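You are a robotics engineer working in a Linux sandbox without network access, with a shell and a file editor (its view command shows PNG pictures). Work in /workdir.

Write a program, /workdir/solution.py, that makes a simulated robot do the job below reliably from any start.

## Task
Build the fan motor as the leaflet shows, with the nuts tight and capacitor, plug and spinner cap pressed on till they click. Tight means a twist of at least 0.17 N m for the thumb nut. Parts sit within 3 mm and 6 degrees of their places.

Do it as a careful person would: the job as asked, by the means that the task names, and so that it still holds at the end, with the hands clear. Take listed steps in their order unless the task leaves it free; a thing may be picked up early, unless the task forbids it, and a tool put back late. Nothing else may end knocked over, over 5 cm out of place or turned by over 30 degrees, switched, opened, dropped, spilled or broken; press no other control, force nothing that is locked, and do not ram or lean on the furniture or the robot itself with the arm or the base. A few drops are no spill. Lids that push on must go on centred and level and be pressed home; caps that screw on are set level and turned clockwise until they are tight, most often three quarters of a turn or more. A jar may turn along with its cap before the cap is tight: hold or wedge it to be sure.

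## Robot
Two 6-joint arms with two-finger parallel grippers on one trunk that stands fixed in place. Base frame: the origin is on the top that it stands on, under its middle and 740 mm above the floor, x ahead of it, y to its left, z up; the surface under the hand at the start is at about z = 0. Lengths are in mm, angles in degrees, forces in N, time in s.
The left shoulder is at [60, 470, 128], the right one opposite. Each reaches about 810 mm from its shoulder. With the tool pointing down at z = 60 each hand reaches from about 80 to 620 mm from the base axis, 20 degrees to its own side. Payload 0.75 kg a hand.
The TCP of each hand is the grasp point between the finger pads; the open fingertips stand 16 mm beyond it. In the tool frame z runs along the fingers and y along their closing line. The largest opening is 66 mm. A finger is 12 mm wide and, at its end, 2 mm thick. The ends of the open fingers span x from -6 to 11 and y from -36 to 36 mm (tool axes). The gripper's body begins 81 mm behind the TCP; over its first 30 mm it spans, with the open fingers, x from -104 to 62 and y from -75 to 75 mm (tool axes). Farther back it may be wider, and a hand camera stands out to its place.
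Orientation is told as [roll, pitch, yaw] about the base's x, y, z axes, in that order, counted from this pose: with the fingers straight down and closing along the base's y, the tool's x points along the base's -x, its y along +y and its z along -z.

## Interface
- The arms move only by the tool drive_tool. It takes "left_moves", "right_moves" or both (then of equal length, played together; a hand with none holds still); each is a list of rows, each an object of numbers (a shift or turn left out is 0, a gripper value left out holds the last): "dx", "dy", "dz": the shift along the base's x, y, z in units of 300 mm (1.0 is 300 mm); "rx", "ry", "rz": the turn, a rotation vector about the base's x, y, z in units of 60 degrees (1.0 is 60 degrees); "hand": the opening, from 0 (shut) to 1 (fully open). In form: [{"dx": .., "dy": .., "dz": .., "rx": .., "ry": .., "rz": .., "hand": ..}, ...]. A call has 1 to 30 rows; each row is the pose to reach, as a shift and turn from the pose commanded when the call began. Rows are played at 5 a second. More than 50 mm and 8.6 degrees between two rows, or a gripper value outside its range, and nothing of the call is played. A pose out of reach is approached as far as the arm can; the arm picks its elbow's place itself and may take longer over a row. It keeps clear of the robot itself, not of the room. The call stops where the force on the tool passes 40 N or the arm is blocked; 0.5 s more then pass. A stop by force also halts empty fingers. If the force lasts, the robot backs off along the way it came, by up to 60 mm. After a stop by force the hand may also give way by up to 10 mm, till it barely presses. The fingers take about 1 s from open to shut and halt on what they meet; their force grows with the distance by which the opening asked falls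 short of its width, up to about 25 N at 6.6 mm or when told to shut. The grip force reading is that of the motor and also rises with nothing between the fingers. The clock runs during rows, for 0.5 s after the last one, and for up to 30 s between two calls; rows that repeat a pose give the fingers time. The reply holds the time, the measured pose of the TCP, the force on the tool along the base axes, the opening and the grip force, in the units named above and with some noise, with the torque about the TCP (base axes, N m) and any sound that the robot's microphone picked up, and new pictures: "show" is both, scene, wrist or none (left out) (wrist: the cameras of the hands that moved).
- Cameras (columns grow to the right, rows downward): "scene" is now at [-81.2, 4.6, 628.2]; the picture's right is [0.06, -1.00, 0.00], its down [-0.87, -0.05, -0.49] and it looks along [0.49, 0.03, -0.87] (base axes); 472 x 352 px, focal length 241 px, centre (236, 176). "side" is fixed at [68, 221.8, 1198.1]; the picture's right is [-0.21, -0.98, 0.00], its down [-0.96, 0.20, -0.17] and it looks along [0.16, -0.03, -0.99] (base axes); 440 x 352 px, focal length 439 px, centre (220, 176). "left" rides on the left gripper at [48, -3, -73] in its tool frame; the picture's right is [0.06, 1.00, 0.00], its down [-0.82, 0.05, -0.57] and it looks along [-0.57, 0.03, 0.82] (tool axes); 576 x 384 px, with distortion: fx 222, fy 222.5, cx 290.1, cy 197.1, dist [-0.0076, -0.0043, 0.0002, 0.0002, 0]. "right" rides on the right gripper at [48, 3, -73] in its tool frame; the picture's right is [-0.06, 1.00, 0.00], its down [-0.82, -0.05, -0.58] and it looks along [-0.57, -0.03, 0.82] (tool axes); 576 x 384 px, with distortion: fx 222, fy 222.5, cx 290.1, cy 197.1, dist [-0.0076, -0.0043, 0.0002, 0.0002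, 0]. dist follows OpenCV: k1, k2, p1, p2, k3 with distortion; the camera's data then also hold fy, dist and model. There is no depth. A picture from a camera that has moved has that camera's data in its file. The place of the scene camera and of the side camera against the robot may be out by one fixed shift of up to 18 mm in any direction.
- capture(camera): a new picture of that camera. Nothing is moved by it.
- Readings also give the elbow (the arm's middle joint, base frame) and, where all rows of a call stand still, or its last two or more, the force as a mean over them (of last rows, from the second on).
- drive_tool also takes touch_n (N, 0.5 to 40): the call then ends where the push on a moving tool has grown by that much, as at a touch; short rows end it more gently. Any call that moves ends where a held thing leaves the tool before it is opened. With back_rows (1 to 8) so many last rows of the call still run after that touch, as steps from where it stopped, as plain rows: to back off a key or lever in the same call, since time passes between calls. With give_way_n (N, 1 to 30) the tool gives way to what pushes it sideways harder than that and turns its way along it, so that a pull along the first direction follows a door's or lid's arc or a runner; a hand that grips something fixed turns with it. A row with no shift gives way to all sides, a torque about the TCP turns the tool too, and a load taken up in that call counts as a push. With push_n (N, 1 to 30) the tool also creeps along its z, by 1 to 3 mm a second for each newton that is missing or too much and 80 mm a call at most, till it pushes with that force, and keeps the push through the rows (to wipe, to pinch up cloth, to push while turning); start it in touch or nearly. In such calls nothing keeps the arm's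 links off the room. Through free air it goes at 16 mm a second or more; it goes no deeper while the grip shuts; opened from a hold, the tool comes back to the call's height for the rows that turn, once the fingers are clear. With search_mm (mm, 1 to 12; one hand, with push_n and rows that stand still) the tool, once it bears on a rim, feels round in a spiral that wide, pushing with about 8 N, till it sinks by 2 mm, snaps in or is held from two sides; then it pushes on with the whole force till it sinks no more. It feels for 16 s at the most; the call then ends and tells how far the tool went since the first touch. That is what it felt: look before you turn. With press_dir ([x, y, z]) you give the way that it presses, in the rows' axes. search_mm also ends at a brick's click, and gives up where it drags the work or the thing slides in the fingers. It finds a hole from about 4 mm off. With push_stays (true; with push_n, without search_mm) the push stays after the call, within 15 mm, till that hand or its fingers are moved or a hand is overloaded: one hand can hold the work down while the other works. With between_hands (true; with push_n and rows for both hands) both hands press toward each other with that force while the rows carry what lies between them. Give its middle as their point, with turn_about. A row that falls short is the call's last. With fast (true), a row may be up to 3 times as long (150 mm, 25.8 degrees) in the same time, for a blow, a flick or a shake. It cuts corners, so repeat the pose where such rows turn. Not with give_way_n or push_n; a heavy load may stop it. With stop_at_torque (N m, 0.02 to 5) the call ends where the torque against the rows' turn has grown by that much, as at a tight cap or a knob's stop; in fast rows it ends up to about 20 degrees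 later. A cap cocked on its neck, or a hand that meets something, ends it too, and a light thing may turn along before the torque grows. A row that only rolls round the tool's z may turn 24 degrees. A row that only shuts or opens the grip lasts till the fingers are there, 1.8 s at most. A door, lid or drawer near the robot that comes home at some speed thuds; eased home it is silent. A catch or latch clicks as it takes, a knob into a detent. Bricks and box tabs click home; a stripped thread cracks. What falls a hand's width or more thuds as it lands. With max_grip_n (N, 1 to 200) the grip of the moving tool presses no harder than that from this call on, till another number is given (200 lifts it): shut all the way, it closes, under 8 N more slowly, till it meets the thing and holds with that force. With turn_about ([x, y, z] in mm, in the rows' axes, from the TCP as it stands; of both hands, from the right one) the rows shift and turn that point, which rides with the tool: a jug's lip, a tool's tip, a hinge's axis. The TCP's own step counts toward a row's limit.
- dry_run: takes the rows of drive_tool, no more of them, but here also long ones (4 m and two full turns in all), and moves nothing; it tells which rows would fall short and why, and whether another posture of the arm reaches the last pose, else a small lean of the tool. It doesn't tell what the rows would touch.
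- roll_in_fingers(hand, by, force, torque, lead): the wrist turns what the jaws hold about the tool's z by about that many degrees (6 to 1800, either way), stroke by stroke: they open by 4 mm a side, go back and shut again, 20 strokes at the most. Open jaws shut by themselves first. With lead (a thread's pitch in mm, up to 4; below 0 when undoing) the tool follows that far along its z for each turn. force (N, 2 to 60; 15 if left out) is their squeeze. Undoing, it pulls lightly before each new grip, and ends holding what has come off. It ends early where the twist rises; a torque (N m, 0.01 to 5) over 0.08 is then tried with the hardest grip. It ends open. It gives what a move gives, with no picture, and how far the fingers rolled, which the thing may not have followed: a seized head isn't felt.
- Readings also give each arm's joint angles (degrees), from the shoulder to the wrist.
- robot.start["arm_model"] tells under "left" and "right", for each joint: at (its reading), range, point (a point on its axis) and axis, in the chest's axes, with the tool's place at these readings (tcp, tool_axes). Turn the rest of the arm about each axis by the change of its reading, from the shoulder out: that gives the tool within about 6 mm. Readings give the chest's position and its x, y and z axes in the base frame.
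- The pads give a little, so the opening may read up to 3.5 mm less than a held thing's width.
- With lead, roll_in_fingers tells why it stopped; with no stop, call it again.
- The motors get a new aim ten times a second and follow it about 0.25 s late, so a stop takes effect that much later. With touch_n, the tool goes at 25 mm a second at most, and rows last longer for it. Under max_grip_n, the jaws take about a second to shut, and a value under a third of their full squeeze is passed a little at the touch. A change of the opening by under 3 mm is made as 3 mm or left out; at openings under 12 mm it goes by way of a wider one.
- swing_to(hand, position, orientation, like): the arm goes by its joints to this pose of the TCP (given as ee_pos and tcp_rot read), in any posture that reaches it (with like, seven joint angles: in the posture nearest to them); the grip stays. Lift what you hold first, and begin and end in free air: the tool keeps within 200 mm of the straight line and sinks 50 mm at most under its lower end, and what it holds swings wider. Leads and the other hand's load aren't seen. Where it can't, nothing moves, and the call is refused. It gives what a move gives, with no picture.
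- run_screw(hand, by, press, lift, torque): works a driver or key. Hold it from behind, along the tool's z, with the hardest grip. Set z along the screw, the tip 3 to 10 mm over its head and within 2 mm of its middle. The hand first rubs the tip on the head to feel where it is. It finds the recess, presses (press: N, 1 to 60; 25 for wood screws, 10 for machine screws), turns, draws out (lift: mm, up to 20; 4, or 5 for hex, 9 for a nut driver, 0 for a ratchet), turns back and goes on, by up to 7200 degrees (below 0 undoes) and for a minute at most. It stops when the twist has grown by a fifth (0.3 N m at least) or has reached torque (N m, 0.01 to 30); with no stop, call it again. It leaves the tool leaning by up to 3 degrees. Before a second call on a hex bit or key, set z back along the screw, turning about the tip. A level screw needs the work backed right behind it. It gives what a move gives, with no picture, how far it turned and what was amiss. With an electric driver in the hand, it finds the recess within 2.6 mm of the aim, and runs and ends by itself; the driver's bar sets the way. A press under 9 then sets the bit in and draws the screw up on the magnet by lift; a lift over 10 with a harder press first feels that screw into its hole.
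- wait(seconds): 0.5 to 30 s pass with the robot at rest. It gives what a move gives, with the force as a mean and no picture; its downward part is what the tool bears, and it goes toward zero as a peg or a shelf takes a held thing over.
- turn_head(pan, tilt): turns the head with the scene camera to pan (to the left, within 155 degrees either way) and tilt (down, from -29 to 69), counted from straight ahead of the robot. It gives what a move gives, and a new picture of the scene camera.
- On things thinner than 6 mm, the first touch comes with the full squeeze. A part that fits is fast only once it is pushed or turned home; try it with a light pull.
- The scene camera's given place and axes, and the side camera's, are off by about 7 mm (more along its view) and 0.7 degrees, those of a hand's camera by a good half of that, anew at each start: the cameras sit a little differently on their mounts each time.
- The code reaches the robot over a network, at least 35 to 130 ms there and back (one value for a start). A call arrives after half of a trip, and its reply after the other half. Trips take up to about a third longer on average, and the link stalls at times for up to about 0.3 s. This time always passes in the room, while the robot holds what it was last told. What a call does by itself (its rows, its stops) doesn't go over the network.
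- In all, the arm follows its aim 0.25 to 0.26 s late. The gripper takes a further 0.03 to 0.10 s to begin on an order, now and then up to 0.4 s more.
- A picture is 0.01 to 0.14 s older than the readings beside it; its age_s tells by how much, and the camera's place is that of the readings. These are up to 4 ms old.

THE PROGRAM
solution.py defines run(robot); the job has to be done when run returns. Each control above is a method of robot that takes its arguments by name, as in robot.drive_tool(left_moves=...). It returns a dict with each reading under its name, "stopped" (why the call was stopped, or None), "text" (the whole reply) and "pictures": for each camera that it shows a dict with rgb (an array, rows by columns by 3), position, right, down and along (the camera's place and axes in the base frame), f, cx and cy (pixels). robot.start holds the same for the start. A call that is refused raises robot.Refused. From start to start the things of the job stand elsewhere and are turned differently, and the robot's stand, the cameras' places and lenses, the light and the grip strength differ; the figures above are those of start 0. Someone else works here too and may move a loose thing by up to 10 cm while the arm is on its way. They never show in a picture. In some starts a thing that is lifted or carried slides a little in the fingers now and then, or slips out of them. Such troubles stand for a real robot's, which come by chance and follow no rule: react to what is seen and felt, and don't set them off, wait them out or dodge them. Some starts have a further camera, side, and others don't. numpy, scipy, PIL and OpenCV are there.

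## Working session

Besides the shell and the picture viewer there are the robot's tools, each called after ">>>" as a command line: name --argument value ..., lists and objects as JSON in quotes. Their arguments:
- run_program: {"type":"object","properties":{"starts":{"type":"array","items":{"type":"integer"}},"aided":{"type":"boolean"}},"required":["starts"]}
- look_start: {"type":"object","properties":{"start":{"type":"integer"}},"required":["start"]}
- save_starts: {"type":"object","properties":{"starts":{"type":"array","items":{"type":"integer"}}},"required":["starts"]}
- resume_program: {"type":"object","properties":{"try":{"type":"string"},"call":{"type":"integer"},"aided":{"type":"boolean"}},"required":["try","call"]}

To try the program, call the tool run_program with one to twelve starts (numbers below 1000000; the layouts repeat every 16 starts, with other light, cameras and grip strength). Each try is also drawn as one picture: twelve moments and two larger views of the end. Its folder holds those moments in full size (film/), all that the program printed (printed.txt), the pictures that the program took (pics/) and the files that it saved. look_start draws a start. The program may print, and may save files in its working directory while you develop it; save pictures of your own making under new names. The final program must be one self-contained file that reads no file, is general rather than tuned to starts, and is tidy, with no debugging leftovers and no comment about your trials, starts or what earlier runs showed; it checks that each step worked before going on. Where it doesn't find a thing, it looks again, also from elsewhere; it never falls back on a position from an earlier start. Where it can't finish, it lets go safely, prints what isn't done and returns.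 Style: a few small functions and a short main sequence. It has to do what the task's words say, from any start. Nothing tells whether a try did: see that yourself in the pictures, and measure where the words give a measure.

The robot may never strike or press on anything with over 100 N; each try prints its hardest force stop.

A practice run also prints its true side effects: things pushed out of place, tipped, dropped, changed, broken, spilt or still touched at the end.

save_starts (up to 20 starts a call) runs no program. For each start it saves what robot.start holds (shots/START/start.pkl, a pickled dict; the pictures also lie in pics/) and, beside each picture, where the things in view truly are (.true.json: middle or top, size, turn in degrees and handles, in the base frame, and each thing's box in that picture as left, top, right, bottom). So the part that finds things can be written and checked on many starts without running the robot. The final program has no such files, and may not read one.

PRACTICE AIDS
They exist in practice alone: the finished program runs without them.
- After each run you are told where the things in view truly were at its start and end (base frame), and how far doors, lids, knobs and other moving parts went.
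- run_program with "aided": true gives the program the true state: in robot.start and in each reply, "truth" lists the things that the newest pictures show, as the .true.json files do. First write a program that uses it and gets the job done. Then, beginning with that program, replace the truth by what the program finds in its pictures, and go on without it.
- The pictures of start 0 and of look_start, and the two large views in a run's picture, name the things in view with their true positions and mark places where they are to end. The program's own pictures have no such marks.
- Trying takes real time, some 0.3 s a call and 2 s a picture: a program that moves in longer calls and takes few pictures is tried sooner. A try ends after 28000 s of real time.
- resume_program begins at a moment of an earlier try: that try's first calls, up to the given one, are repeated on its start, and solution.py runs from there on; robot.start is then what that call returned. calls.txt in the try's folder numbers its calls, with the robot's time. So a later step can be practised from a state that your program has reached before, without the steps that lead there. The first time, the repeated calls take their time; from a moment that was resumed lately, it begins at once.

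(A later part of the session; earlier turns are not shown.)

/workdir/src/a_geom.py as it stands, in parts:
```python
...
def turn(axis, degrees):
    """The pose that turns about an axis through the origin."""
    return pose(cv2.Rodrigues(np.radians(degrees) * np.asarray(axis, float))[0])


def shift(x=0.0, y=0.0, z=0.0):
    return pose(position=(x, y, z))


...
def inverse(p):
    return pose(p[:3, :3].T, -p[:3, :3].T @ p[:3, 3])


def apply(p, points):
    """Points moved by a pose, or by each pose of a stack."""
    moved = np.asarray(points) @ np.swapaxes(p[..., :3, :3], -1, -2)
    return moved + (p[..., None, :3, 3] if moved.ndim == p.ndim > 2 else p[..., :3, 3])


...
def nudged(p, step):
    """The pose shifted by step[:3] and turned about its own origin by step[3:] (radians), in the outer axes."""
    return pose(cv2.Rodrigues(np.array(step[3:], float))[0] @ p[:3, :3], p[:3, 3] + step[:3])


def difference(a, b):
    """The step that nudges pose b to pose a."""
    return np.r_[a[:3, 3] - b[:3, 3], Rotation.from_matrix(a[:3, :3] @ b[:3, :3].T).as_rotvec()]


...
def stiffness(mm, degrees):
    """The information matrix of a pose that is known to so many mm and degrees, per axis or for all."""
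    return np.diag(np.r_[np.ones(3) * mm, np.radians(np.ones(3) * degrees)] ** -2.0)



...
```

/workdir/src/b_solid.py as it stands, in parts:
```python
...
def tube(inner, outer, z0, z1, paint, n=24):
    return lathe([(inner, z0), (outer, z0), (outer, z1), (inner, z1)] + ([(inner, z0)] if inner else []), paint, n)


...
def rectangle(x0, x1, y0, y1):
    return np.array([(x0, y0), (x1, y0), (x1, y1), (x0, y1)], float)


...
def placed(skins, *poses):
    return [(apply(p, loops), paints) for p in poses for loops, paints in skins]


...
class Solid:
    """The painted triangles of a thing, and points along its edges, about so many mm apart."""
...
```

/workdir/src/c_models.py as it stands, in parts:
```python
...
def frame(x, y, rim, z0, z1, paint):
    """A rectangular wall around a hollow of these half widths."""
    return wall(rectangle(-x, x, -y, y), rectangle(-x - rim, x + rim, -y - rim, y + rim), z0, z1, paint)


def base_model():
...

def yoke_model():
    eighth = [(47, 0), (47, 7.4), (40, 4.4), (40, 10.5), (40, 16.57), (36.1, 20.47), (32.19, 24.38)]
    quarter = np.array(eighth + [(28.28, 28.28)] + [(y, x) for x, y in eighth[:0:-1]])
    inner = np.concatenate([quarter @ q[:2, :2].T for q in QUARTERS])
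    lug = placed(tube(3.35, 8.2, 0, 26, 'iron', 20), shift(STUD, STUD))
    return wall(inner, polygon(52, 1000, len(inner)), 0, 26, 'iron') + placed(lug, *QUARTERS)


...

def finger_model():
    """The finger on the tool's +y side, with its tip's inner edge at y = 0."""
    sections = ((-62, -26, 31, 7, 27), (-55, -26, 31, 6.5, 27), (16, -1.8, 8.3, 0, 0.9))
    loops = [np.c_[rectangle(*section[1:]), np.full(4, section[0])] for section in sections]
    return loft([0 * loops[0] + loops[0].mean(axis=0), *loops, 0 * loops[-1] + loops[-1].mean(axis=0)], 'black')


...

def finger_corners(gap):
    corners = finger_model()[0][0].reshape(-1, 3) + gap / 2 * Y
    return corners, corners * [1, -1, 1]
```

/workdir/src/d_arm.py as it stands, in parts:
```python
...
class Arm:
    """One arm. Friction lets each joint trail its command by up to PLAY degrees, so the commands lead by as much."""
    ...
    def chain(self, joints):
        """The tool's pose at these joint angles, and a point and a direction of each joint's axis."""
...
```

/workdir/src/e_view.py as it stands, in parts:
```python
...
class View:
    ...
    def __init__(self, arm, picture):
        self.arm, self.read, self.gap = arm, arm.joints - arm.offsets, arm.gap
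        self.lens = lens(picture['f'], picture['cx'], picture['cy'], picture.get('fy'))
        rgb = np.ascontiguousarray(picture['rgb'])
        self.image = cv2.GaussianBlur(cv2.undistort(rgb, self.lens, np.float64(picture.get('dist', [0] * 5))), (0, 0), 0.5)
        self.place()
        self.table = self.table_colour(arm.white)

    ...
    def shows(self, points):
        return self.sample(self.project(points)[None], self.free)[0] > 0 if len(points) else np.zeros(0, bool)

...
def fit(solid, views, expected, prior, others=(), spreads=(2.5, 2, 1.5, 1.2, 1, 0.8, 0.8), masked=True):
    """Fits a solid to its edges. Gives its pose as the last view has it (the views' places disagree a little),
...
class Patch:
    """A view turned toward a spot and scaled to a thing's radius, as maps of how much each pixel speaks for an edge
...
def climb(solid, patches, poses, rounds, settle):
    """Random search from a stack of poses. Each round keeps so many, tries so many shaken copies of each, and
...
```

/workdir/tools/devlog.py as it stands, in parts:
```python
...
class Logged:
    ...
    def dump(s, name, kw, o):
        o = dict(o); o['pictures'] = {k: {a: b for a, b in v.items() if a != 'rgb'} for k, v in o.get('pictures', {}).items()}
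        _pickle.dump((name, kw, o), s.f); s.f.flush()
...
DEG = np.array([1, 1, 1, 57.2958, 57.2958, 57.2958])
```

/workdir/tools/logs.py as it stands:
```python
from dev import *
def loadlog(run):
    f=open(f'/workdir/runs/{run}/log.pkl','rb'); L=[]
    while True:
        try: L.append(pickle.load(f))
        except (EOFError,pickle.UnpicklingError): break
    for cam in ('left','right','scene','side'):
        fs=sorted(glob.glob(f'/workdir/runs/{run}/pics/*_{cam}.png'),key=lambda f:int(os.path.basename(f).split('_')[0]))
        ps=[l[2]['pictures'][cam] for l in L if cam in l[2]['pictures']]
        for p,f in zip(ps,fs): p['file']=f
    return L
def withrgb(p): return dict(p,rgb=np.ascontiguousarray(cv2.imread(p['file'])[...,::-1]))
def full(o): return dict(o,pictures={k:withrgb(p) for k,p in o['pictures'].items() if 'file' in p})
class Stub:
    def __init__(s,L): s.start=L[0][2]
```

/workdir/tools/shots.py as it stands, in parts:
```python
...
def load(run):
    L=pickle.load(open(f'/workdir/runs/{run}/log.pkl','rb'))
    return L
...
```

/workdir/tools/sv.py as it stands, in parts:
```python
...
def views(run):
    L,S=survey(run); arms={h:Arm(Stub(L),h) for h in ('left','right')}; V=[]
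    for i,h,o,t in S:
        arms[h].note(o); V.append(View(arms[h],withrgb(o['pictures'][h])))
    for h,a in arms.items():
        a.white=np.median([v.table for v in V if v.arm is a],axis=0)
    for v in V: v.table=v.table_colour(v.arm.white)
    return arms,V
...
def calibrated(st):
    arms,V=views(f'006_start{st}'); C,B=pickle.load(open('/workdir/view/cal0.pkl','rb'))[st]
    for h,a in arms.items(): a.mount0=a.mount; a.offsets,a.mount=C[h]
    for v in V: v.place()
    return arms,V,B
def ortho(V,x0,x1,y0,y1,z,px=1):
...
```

View /workdir/view/m.png

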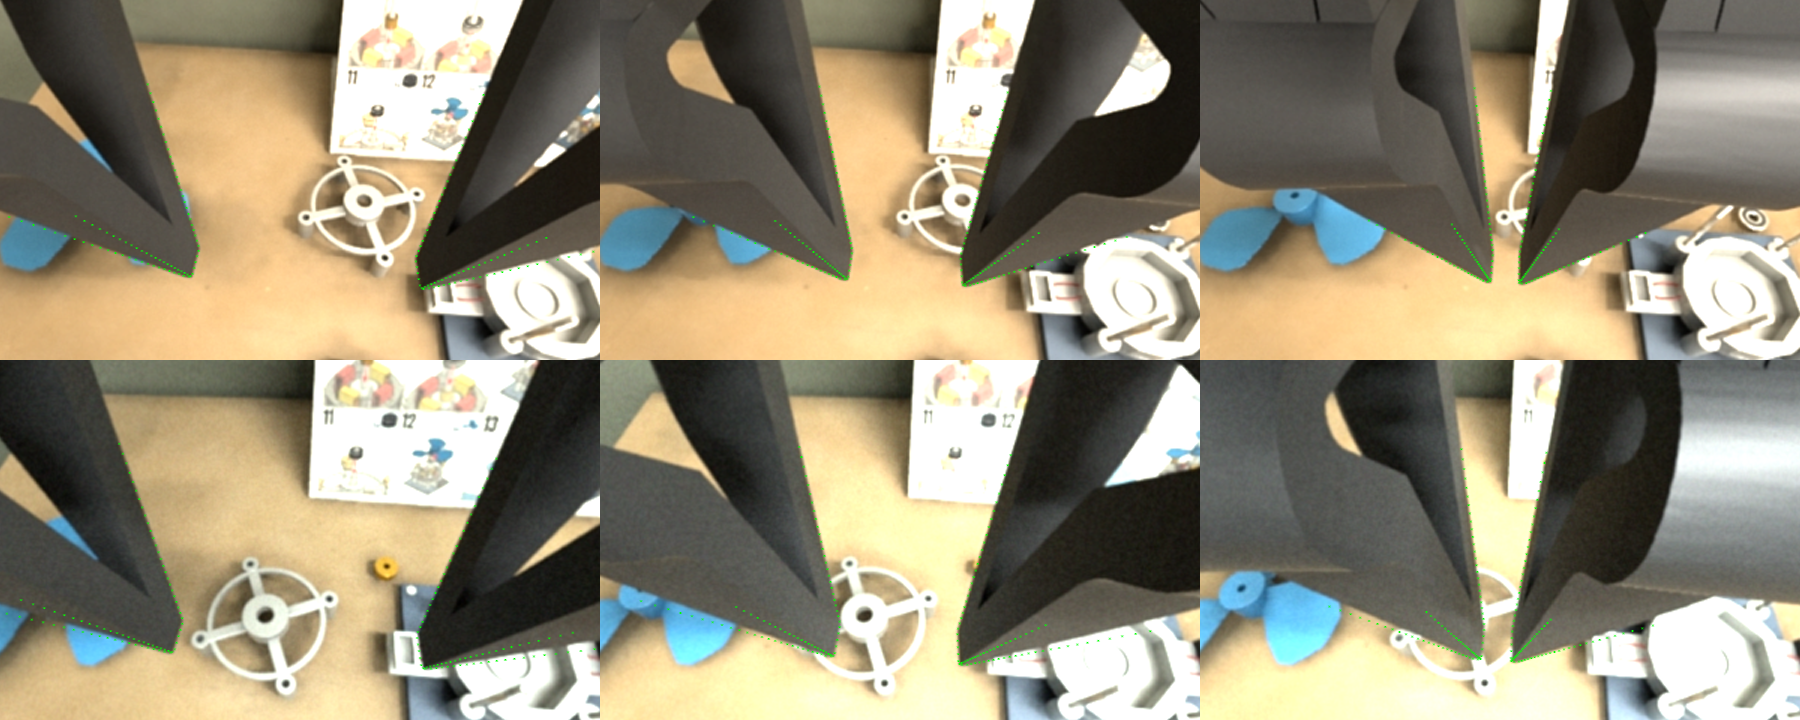

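```bash
cd /workdir
python3 - <<'E'
s=open('/workdir/src/c_models.py').read()
i=s.index('def finger_model')
s=s[:i]+'''def finger_corners(gap):
    """The corners of the convex pieces that make up both fingers, in the tool's axes."""
    sections = ((16, -1.6, 8.1, 0, 1.8), (-30, -18.2, 21, 4.6, 18.4), (-55, -27, 28, 7, 27),
                (-48, -20, 24, 6, 42), (-70, -28, 31, 7, 42))
    loops = [np.c_[rectangle(*section[1:]) + (0, gap / 2), np.full(4, section[0])] for section in sections]
    return [np.concatenate(piece) * [1, side, 1] for piece in (loops[:3], loops[3:]) for side in (1, -1)]
'''
s=s.replace('''def yoke_model''','''def board_model():
    pockets = placed(frame(15, 7.5, 3.7, 12, 19.6, 'wood'), *[shift(91, 106.3 - 55.5 * n) for n in range(4)])
    return (box(-117, 117, -135.2, 135.2, 0, 12, 'wood') + placed(tube(5.6, 15.8, 12, 21.5, 'wood'), shift(21.3, -105.6))
            + pockets + placed(frame(20, 8.7, 3.7, 12, 19.6, 'wood'), shift(90, -112.8)))


def yoke_model''')
open('/workdir/src/c_models.py','w').write(s)
E
cat > tools/cal1.py <<'E'
from sv import *
import cal0
BASE=Solid(base_model(),3); BOARD=Solid(board_model(),3)
def lock(S,v,B,wide):
    best=B
    if wide:
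        P=[Patch(v,apply(B,S.middle),S.radius)]
        best=climb(S,P,np.array([shift(x,y)@B for x in range(-24,25,6) for y in range(-24,25,6)]),[(10,30,3,2),(4,60,1.5,1)],lambda p:p)[0]
    return fit(S,[v],best,stiffness(10,3),spreads=(5,4,3,3,2.5,2,1.5,1.2,1,.8,.8))
C={0:(316,-138,0),1:(324,-133,0),2:(267,-192,2.5),4:(312,-87,0),5:(318,-37,0),6:(325,-160,0),7:(312,-138,0),8:(365,-88,0)}
out={}
for st,c in C.items():
    arms,V,B=calibrated(st); obs=[]; P=shift(*c[:2])@turn(Z,c[2])
    for i,v in enumerate(V):
        for k,(S,at) in enumerate(((BASE,B),(BOARD,P))):
            if v.shows(apply(at,S.points)).mean()<.4: continue
            f=lock(S,v,at,False)
            if f.share>.3: obs.append((i,v.arm.side,v.read,k,inverse(v.at)@f.at,f.information,f.share,f.length))
    out[st]=(obs,B,P); print(st,[(o[0],o[3],round(o[6],2)) for o in obs if o[3]==1].__repr__().replace('np.float64',''))
pickle.dump(out,open('view/obs1.pkl','wb'))
E
python3 tools/cal1.py
cat > tools/cal2.py <<'E'
from sv import *
O=pickle.load(open('view/obs1.pkl','rb'))
def grav(arm,q):
    T,P,A=arm.chain(q)
    masses=[((P[1]+P[2])/2,0.8,1),((P[2]+P[4])/2,0.75,2),(P[4]+T[:3,2]*90,0.8,4),(P[4]+T[:3,:3]@[-60,0,100],0.15,5)]
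    return np.array([sum(A[j]@np.cross(c-P[j],[0,0,-9.81*m])/1000 for c,m,l in masses if l>=j) for j in range(6)])
def twist(points,axes,at): return np.r_[np.cross(axes,at-points).T,axes.T]
def solve(st,c0=np.zeros(6),csd=1e-4,shsd=1e-4):
    obs,B,P=O[st]; L=loadlog(f'006_start{st}'); arms={h:Arm(Stub(L),h) for h in ('left','right')}; M=[B,P]
    sd=np.r_[np.tile(np.r_[np.radians([1,.7,.7,2,2,2]),3,3,3,np.radians([.3]*3)],2),50,50,1,50,50,1,np.radians(np.ones(6)*csd),[shsd]*3]; x=np.zeros(39); x[30:36]=np.radians(c0); x0=x.copy()
    sh=arms['right'].shoulder.copy()
    for it in range(6):
        H=np.diag(sd**-2.); b=(x0-x)/sd**2; R=[]; arms['right'].shoulder=sh+x[36:39]
        for i,h,read,k,rel,info,share,ln in obs:
            a=arms[h]; o=12*(h=='right'); g=grav(a,read); T,pts,ax=a.chain(read+np.degrees(x[o:o+6]+x[30:36]*g)); cam=T@nudged(a.mount,x[o+6:o+12]); seen=cam@rel
            m=nudged(M[k],np.r_[x[24+3*k:26+3*k],0,0,0,x[26+3*k]]); d=difference(m,seen); J=np.zeros((6,39))
            J[:,o:o+6]=twist(pts,ax,seen[:3,3]); J[:,30:36]=J[:,o:o+6]*g; J[:3,o+6:o+9]=T[:3,:3]; J[:,o+9:o+12]=twist(cam[:3,3],T[:3,:3].T,seen[:3,3]); J[[0,1,5],range(24+3*k,27+3*k)]=-1
            if h=='right': J[:3,36:39]=np.eye(3)
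            W=np.linalg.inv(np.linalg.inv(info+stiffness(50,20))+np.linalg.inv(stiffness(.4,.15))); W=W/(1+d@W@d/(20 if it>1 else 1e3))
            H+=J.T@W@J; b+=J.T@W@d; R.append(np.r_[d*DEG,h=='right',k])
        x+=np.linalg.solve(H,b)
    R=np.array(R); return x,R,np.sqrt(np.diag(np.linalg.inv(H)))
if __name__=='__main__':
  for name,kw in (('plain',{}),('grav',dict(csd=1)),('sh',dict(shsd=5))):
    print(name)
    for st in O:
        x,R,sd=solve(st,**kw); print(st,'L',np.degrees(x[:3]),'R',np.degrees(x[12:15]),'c',np.degrees(x[31:35]),'sh',x[36:],'med',*[np.median(np.abs(R[(R[:,6]==r)&(R[:,7]==k),:3]),axis=0) for r in (0,1) for k in (0,1)])
E
python3 tools/cal2.py
```

```text
0 [(3, 1, (0.47)), (4, 1, (0.45)), (5, 1, (0.51)), (6, 1, (0.44)), (14, 1, (0.53)), (15, 1, (0.6)), (16, 1, (0.52)), (17, 1, (0.55)), (18, 1, (0.52)), (23, 1, (0.53)), (24, 1, (0.53)), (25, 1, (0.53)), (26, 1, (0.53))]
1 [(3, 1, (0.39)), (4, 1, (0.49)), (5, 1, (0.49)), (6, 1, (0.41)), (14, 1, (0.55)), (15, 1, (0.54)), (16, 1, (0.55)), (17, 1, (0.55)), (18, 1, (0.49)), (23, 1, (0.45)), (24, 1, (0.54)), (25, 1, (0.54)), (26, 1, (0.53))]
2 [(5, 1, (0.3)), (6, 1, (0.32)), (14, 1, (0.57)), (15, 1, (0.57)), (16, 1, (0.54)), (17, 1, (0.4)), (18, 1, (0.51)), (23, 1, (0.46)), (24, 1, (0.46)), (25, 1, (0.51)), (26, 1, (0.52))]
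4 [(3, 1, (0.61)), (4, 1, (0.46)), (5, 1, (0.5)), (6, 1, (0.43)), (14, 1, (0.41)), (15, 1, (0.62)), (16, 1, (0.46)), (17, 1, (0.49)), (18, 1, (0.46)), (21, 1, (0.56)), (23, 1, (0.51)), (24, 1, (0.57)), (25, 1, (0.59)), (26, 1, (0.61))]
5 [(1, 1, (0.53)), (3, 1, (0.48)), (4, 1, (0.56)), (5, 1, (0.44)), (6, 1, (0.42)), (9, 1, (0.39)), (13, 1, (0.36)), (14, 1, (0.5)), (15, 1, (0.46)), (16, 1, (0.4)), (17, 1, (0.51)), (18, 1, (0.49)), (21, 1, (0.47)), (22, 1, (0.41)), (23, 1, (0.43))]
6 [(3, 1, (0.4)), (4, 1, (0.39)), (5, 1, (0.42)), (6, 1, (0.38)), (14, 1, (0.55)), (15, 1, (0.62)), (16, 1, (0.59)), (17, 1, (0.63)), (18, 1, (0.53)), (23, 1, (0.49)), (24, 1, (0.53)), (25, 1, (0.52)), (26, 1, (0.5))]
7 [(4, 1, (0.45)), (5, 1, (0.46)), (6, 1, (0.41)), (14, 1, (0.54)), (15, 1, (0.64)), (16, 1, (0.59)), (17, 1, (0.52)), (18, 1, (0.49)), (23, 1, (0.47)), (24, 1, (0.54)), (25, 1, (0.54)), (26, 1, (0.56))]
8 [(2, 1, (0.39)), (3, 1, (0.61)), (4, 1, (0.54)), (5, 1, (0.58)), (6, 1, (0.49)), (9, 1, (0.39)), (14, 1, (0.51)), (15, 1, (0.67)), (16, 1, (0.55)), (17, 1, (0.64)), (18, 1, (0.55)), (21, 1, (0.56)), (23, 1, (0.54)), (24, 1, (0.54)), (25, 1, (0.55)), (26, 1, (0.55))]
plain
0 L [-0.25 -0.25 -0.  ] R [-0.41 -0.2   0.47] c [-0. -0.  0. -0.] sh [ 0. -0.  0.] med [0.13 0.25 0.48] [0.57 3.12 1.18] [0.34 0.31 0.21] [0.66 0.53 1.01]
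1 L [-0.16  0.02 -0.28] R [ 0.81  0.07 -0.15] c [-0. -0.  0. -0.] sh [-0. -0.  0.] med [0.32 0.4  0.41] [1.09 2.63 1.12] [0.43 0.28 0.16] [0.94 0.56 0.87]
2 L [-1.42 -0.19 -0.44] R [ 0.74 -0.09  0.1 ] c [-0. -0.  0. -0.] sh [-0. -0.  0.] med [0.09 0.48 0.31] [3.42 1.26 2.4 ] [0.29 0.31 0.23] [0.86 0.69 0.9 ]
4 L [-0.75  0.1   0.04] R [ 0.67 -0.15 -0.14] c [-0. -0.  0. -0.] sh [-0. -0.  0.] med [0.26 0.34 0.46] [0.7  2.02 0.57] [0.34 0.53 0.17] [0.69 0.44 1.06]
5 L [-0.84 -0.05 -0.22] R [ 1.09  0.85 -0.64] c [-0.  0.  0. -0.] sh [-0.  0.  0.] med [0.23 0.34 0.26] [0.37 0.91 0.54] [0.35 0.19 0.56] [0.25 0.43 0.76]
6 L [-0.56 -0.03 -0.02] R [-0.67 -0.37  0.78] c [ 0. -0.  0. -0.] sh [ 0. -0. -0.] med [0.27 0.4  0.58] [0.86 2.28 2.5 ] [0.3  0.36 0.17] [1.01 0.32 0.82]
7 L [-0.65  0.16 -0.21] R [-0.13 -0.55  0.75] c [ 0. -0. -0. -0.] sh [-0. -0.  0.] med [0.17 0.31 0.54] [0.24 2.5  3.16] [0.38 0.13 0.5 ] [0.74 0.54 0.65]
8 L [-0.75 -0.02 -0.27] R [-0.15 -0.5   0.46] c [-0. -0.  0. -0.] sh [-0. -0.  0.] med [0.18 0.13 0.29] [0.43 3.28 3.31] [0.27 0.1  0.31] [1.04 0.39 0.77]
grav
0 L [-0.26 -0.13  0.11] R [-0.43 -0.07  0.55] c [-0.01 -0.03  0.06 -0.1 ] sh [ 0. -0.  0.] med [0.21 0.24 0.51] [0.41 3.1  1.1 ] [0.39 0.25 0.19] [0.64 0.5  0.87]
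1 L [-0.22  0.4  -0.14] R [0.76 0.47 0.01] c [-0.03 -0.08  0.1  -0.05] sh [-0. -0.  0.] med [0.27 0.37 0.43] [0.8  2.66 0.98] [0.33 0.24 0.06] [0.93 0.5  1.01]
2 L [-1.48  0.16 -0.22] R [0.69 0.35 0.28] c [-0.04 -0.08 -0.02 -0.04] sh [-0. -0.  0.] med [0.13 0.4  0.42] [3.77 1.13 2.23] [0.26 0.32 0.26] [0.87 0.67 0.78]
4 L [-0.75  0.38  0.39] R [0.64 0.17 0.11] c [-0.02 -0.06 -0.29 -0.43] sh [-0. -0.  0.] med [0.18 0.27 0.26] [0.53 1.98 0.65] [0.5  0.4  0.33] [0.6  0.43 0.85]
5 L [-0.86  0.14 -0.56] R [ 1.05  1.05 -1.  ] c [-0.02  0.08 -0.04 -0.22] sh [-0. -0.  0.] med [0.18 0.38 0.16] [0.27 1.01 0.54] [0.24 0.19 0.52] [0.23 0.4  0.83]
6 L [-0.52 -0.11 -0.18] R [-0.65 -0.47  0.59] c [ 0.01  0.08 -0.08 -0.28] sh [ 0. -0. -0.] med [0.29 0.34 0.61] [0.69 2.19 2.56] [0.26 0.3  0.15] [1.02 0.44 0.78]
7 L [-0.64  0.14  0.06] R [-0.12 -0.55  0.98] c [ 0.   -0.05 -0.11 -0.08] sh [-0. -0.  0.] med [0.17 0.29 0.51] [0.18 2.47 3.2 ] [0.38 0.09 0.45] [0.72 0.51 0.67]
8 L [-0.84  0.27 -0.06] R [-0.2  -0.11  0.58] c [-0.03 -0.11  0.39  0.16] sh [-0. -0.  0.] med [0.22 0.12 0.3 ] [0.54 3.24 3.23] [0.08 0.18 0.4 ] [1.01 0.33 0.95]
sh
0 L [-0.17 -0.25 -0.05] R [-0.29  0.09  0.48] c [-0. -0.  0. -0.] sh [ 0.19 -3.53  4.17] med [0.22 0.16 0.44] [1.1  2.53 1.02] [0.19 0.2  0.14] [0.42 0.46 1.4 ]
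1 L [-0.06  0.01 -0.28] R [0.77 0.26 0.29] c [-0. -0.  0. -0.] sh [-1.28 -1.82  6.64] med [0.31 0.4  0.41] [1.39 2.27 1.1 ] [0.27 0.12 0.18] [1.02 0.45 1.16]
2 L [-1.15 -0.15 -0.49] R [0.65 0.08 0.22] c [-0. -0.  0. -0.] sh [-2.89 -2.65  3.18] med [0.17 0.49 0.27] [2.6  1.24 2.16] [0.13 0.28 0.27] [0.73 0.7  1.09]
4 L [-0.59  0.12  0.01] R [0.63 0.07 0.09] c [-0. -0.  0. -0.] sh [-1.9  -2.36  5.34] med [0.19 0.35 0.46] [1.05 1.99 0.52] [0.29 0.41 0.25] [0.6  0.37 1.48]
5 L [-0.68 -0.05 -0.22] R [ 0.94  0.97 -0.36] c [-0.  0.  0. -0.] sh [-2.52 -0.58  4.38] med [0.23 0.33 0.26] [0.37 0.94 0.54] [0.11 0.31 0.44] [0.2  0.41 0.54]
6 L [-0.39 -0.03 -0.09] R [-0.5   0.08  0.71] c [-0.  0. -0. -0.] sh [-0.03 -5.6   5.46] med [0.28 0.43 0.44] [1.26 1.38 2.43] [0.16 0.44 0.45] [0.58 0.3  0.83]
7 L [-0.47  0.19 -0.27] R [-0.04 -0.25  1.04] c [-0. -0. -0. -0.] sh [-0.77 -4.17  6.72] med [0.24 0.37 0.42] [0.87 1.6  3.25] [0.2  0.35 0.46] [0.48 0.29 0.99]
8 L [-0.54  0.04 -0.35] R [-0.03 -0.19  0.5 ] c [-0. -0.  0. -0.] sh [-0.61 -4.65  4.92] med [0.19 0.12 0.33] [1.29 2.58 3.32] [0.35 0.19 0.38] [0.49 0.31 0.49]
```

```bash
cd /workdir; python3 - <<'E'
import json,glob,collections
for st in (0,1,2,4,5,6,7,8,9,10,11,12,13,14,15):
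    T={}
    for f in glob.glob(f'shots/{st}/pics/*.true.json'):
        for t in json.load(open(f))['things']: T[(t['name'],tuple(t['centre']))]=t
    print(st,len(T),'; '.join(f"{t['name'].split()[-1] if 'pole' not in t['name'] else t['name'][0]+'pole'} {[int(c) for c in t['centre']]} t{t['tilt']} z{[int(c) for c in t['foot_top_z']]}" for t in T.values() if t['tilt']>1 or t['foot_top_z'][0] not in (0,10,12)))
print(set(k[0] for k in T))
E
```

```text
0 16 
1 16 bearing [407, 155, 10] t21 z[-2, 21]
2 16 rpole [138, 231, 14] t90 z[0, 28]; nut [221, -343, 10] t50 z[-7, 26]
4 16 bearing [235, 204, 11] t28 z[-1, 23]; nut [179, -201, 11] t90 z[-4, 26]
5 16 capacitor [419, 170, 8] t90 z[0, 16]
6 16 
7 16 rotor [110, -28, 21] t90 z[-4, 46]; collar [228, 172, 11] t90 z[-3, 24]
8 16 bearing [446, 87, 10] t21 z[-1, 20]; ypole [539, -125, 14] t90 z[0, 28]
9 16 ypole [107, -286, 14] t90 z[0, 28]
10 16 nut [172, -150, 11] t90 z[-4, 26]
11 16 rotor [131, -191, 21] t90 z[-4, 46]
12 16 rpole [134, -186, 14] t90 z[0, 28]
13 16 
14 16 bearing [242, -313, 12] t35 z[-4, 28]; rpole [147, -104, 14] t90 z[0, 28]; rpole [203, -36, 14] t90 z[0, 28]; capacitor [303, -170, 20] t90 z[12, 28]
15 16 rpole [462, 64, 14] t90 z[0, 28]; ypole [255, -235, 14] t90 z[0, 28]
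{'drive collar', 'fan impeller', 'stator yoke', 'brass spacer', 'red wound pole', 'thumb nut', 'rotor', 'motor bearing', 'yellow wound pole', 'front end shield'}
```

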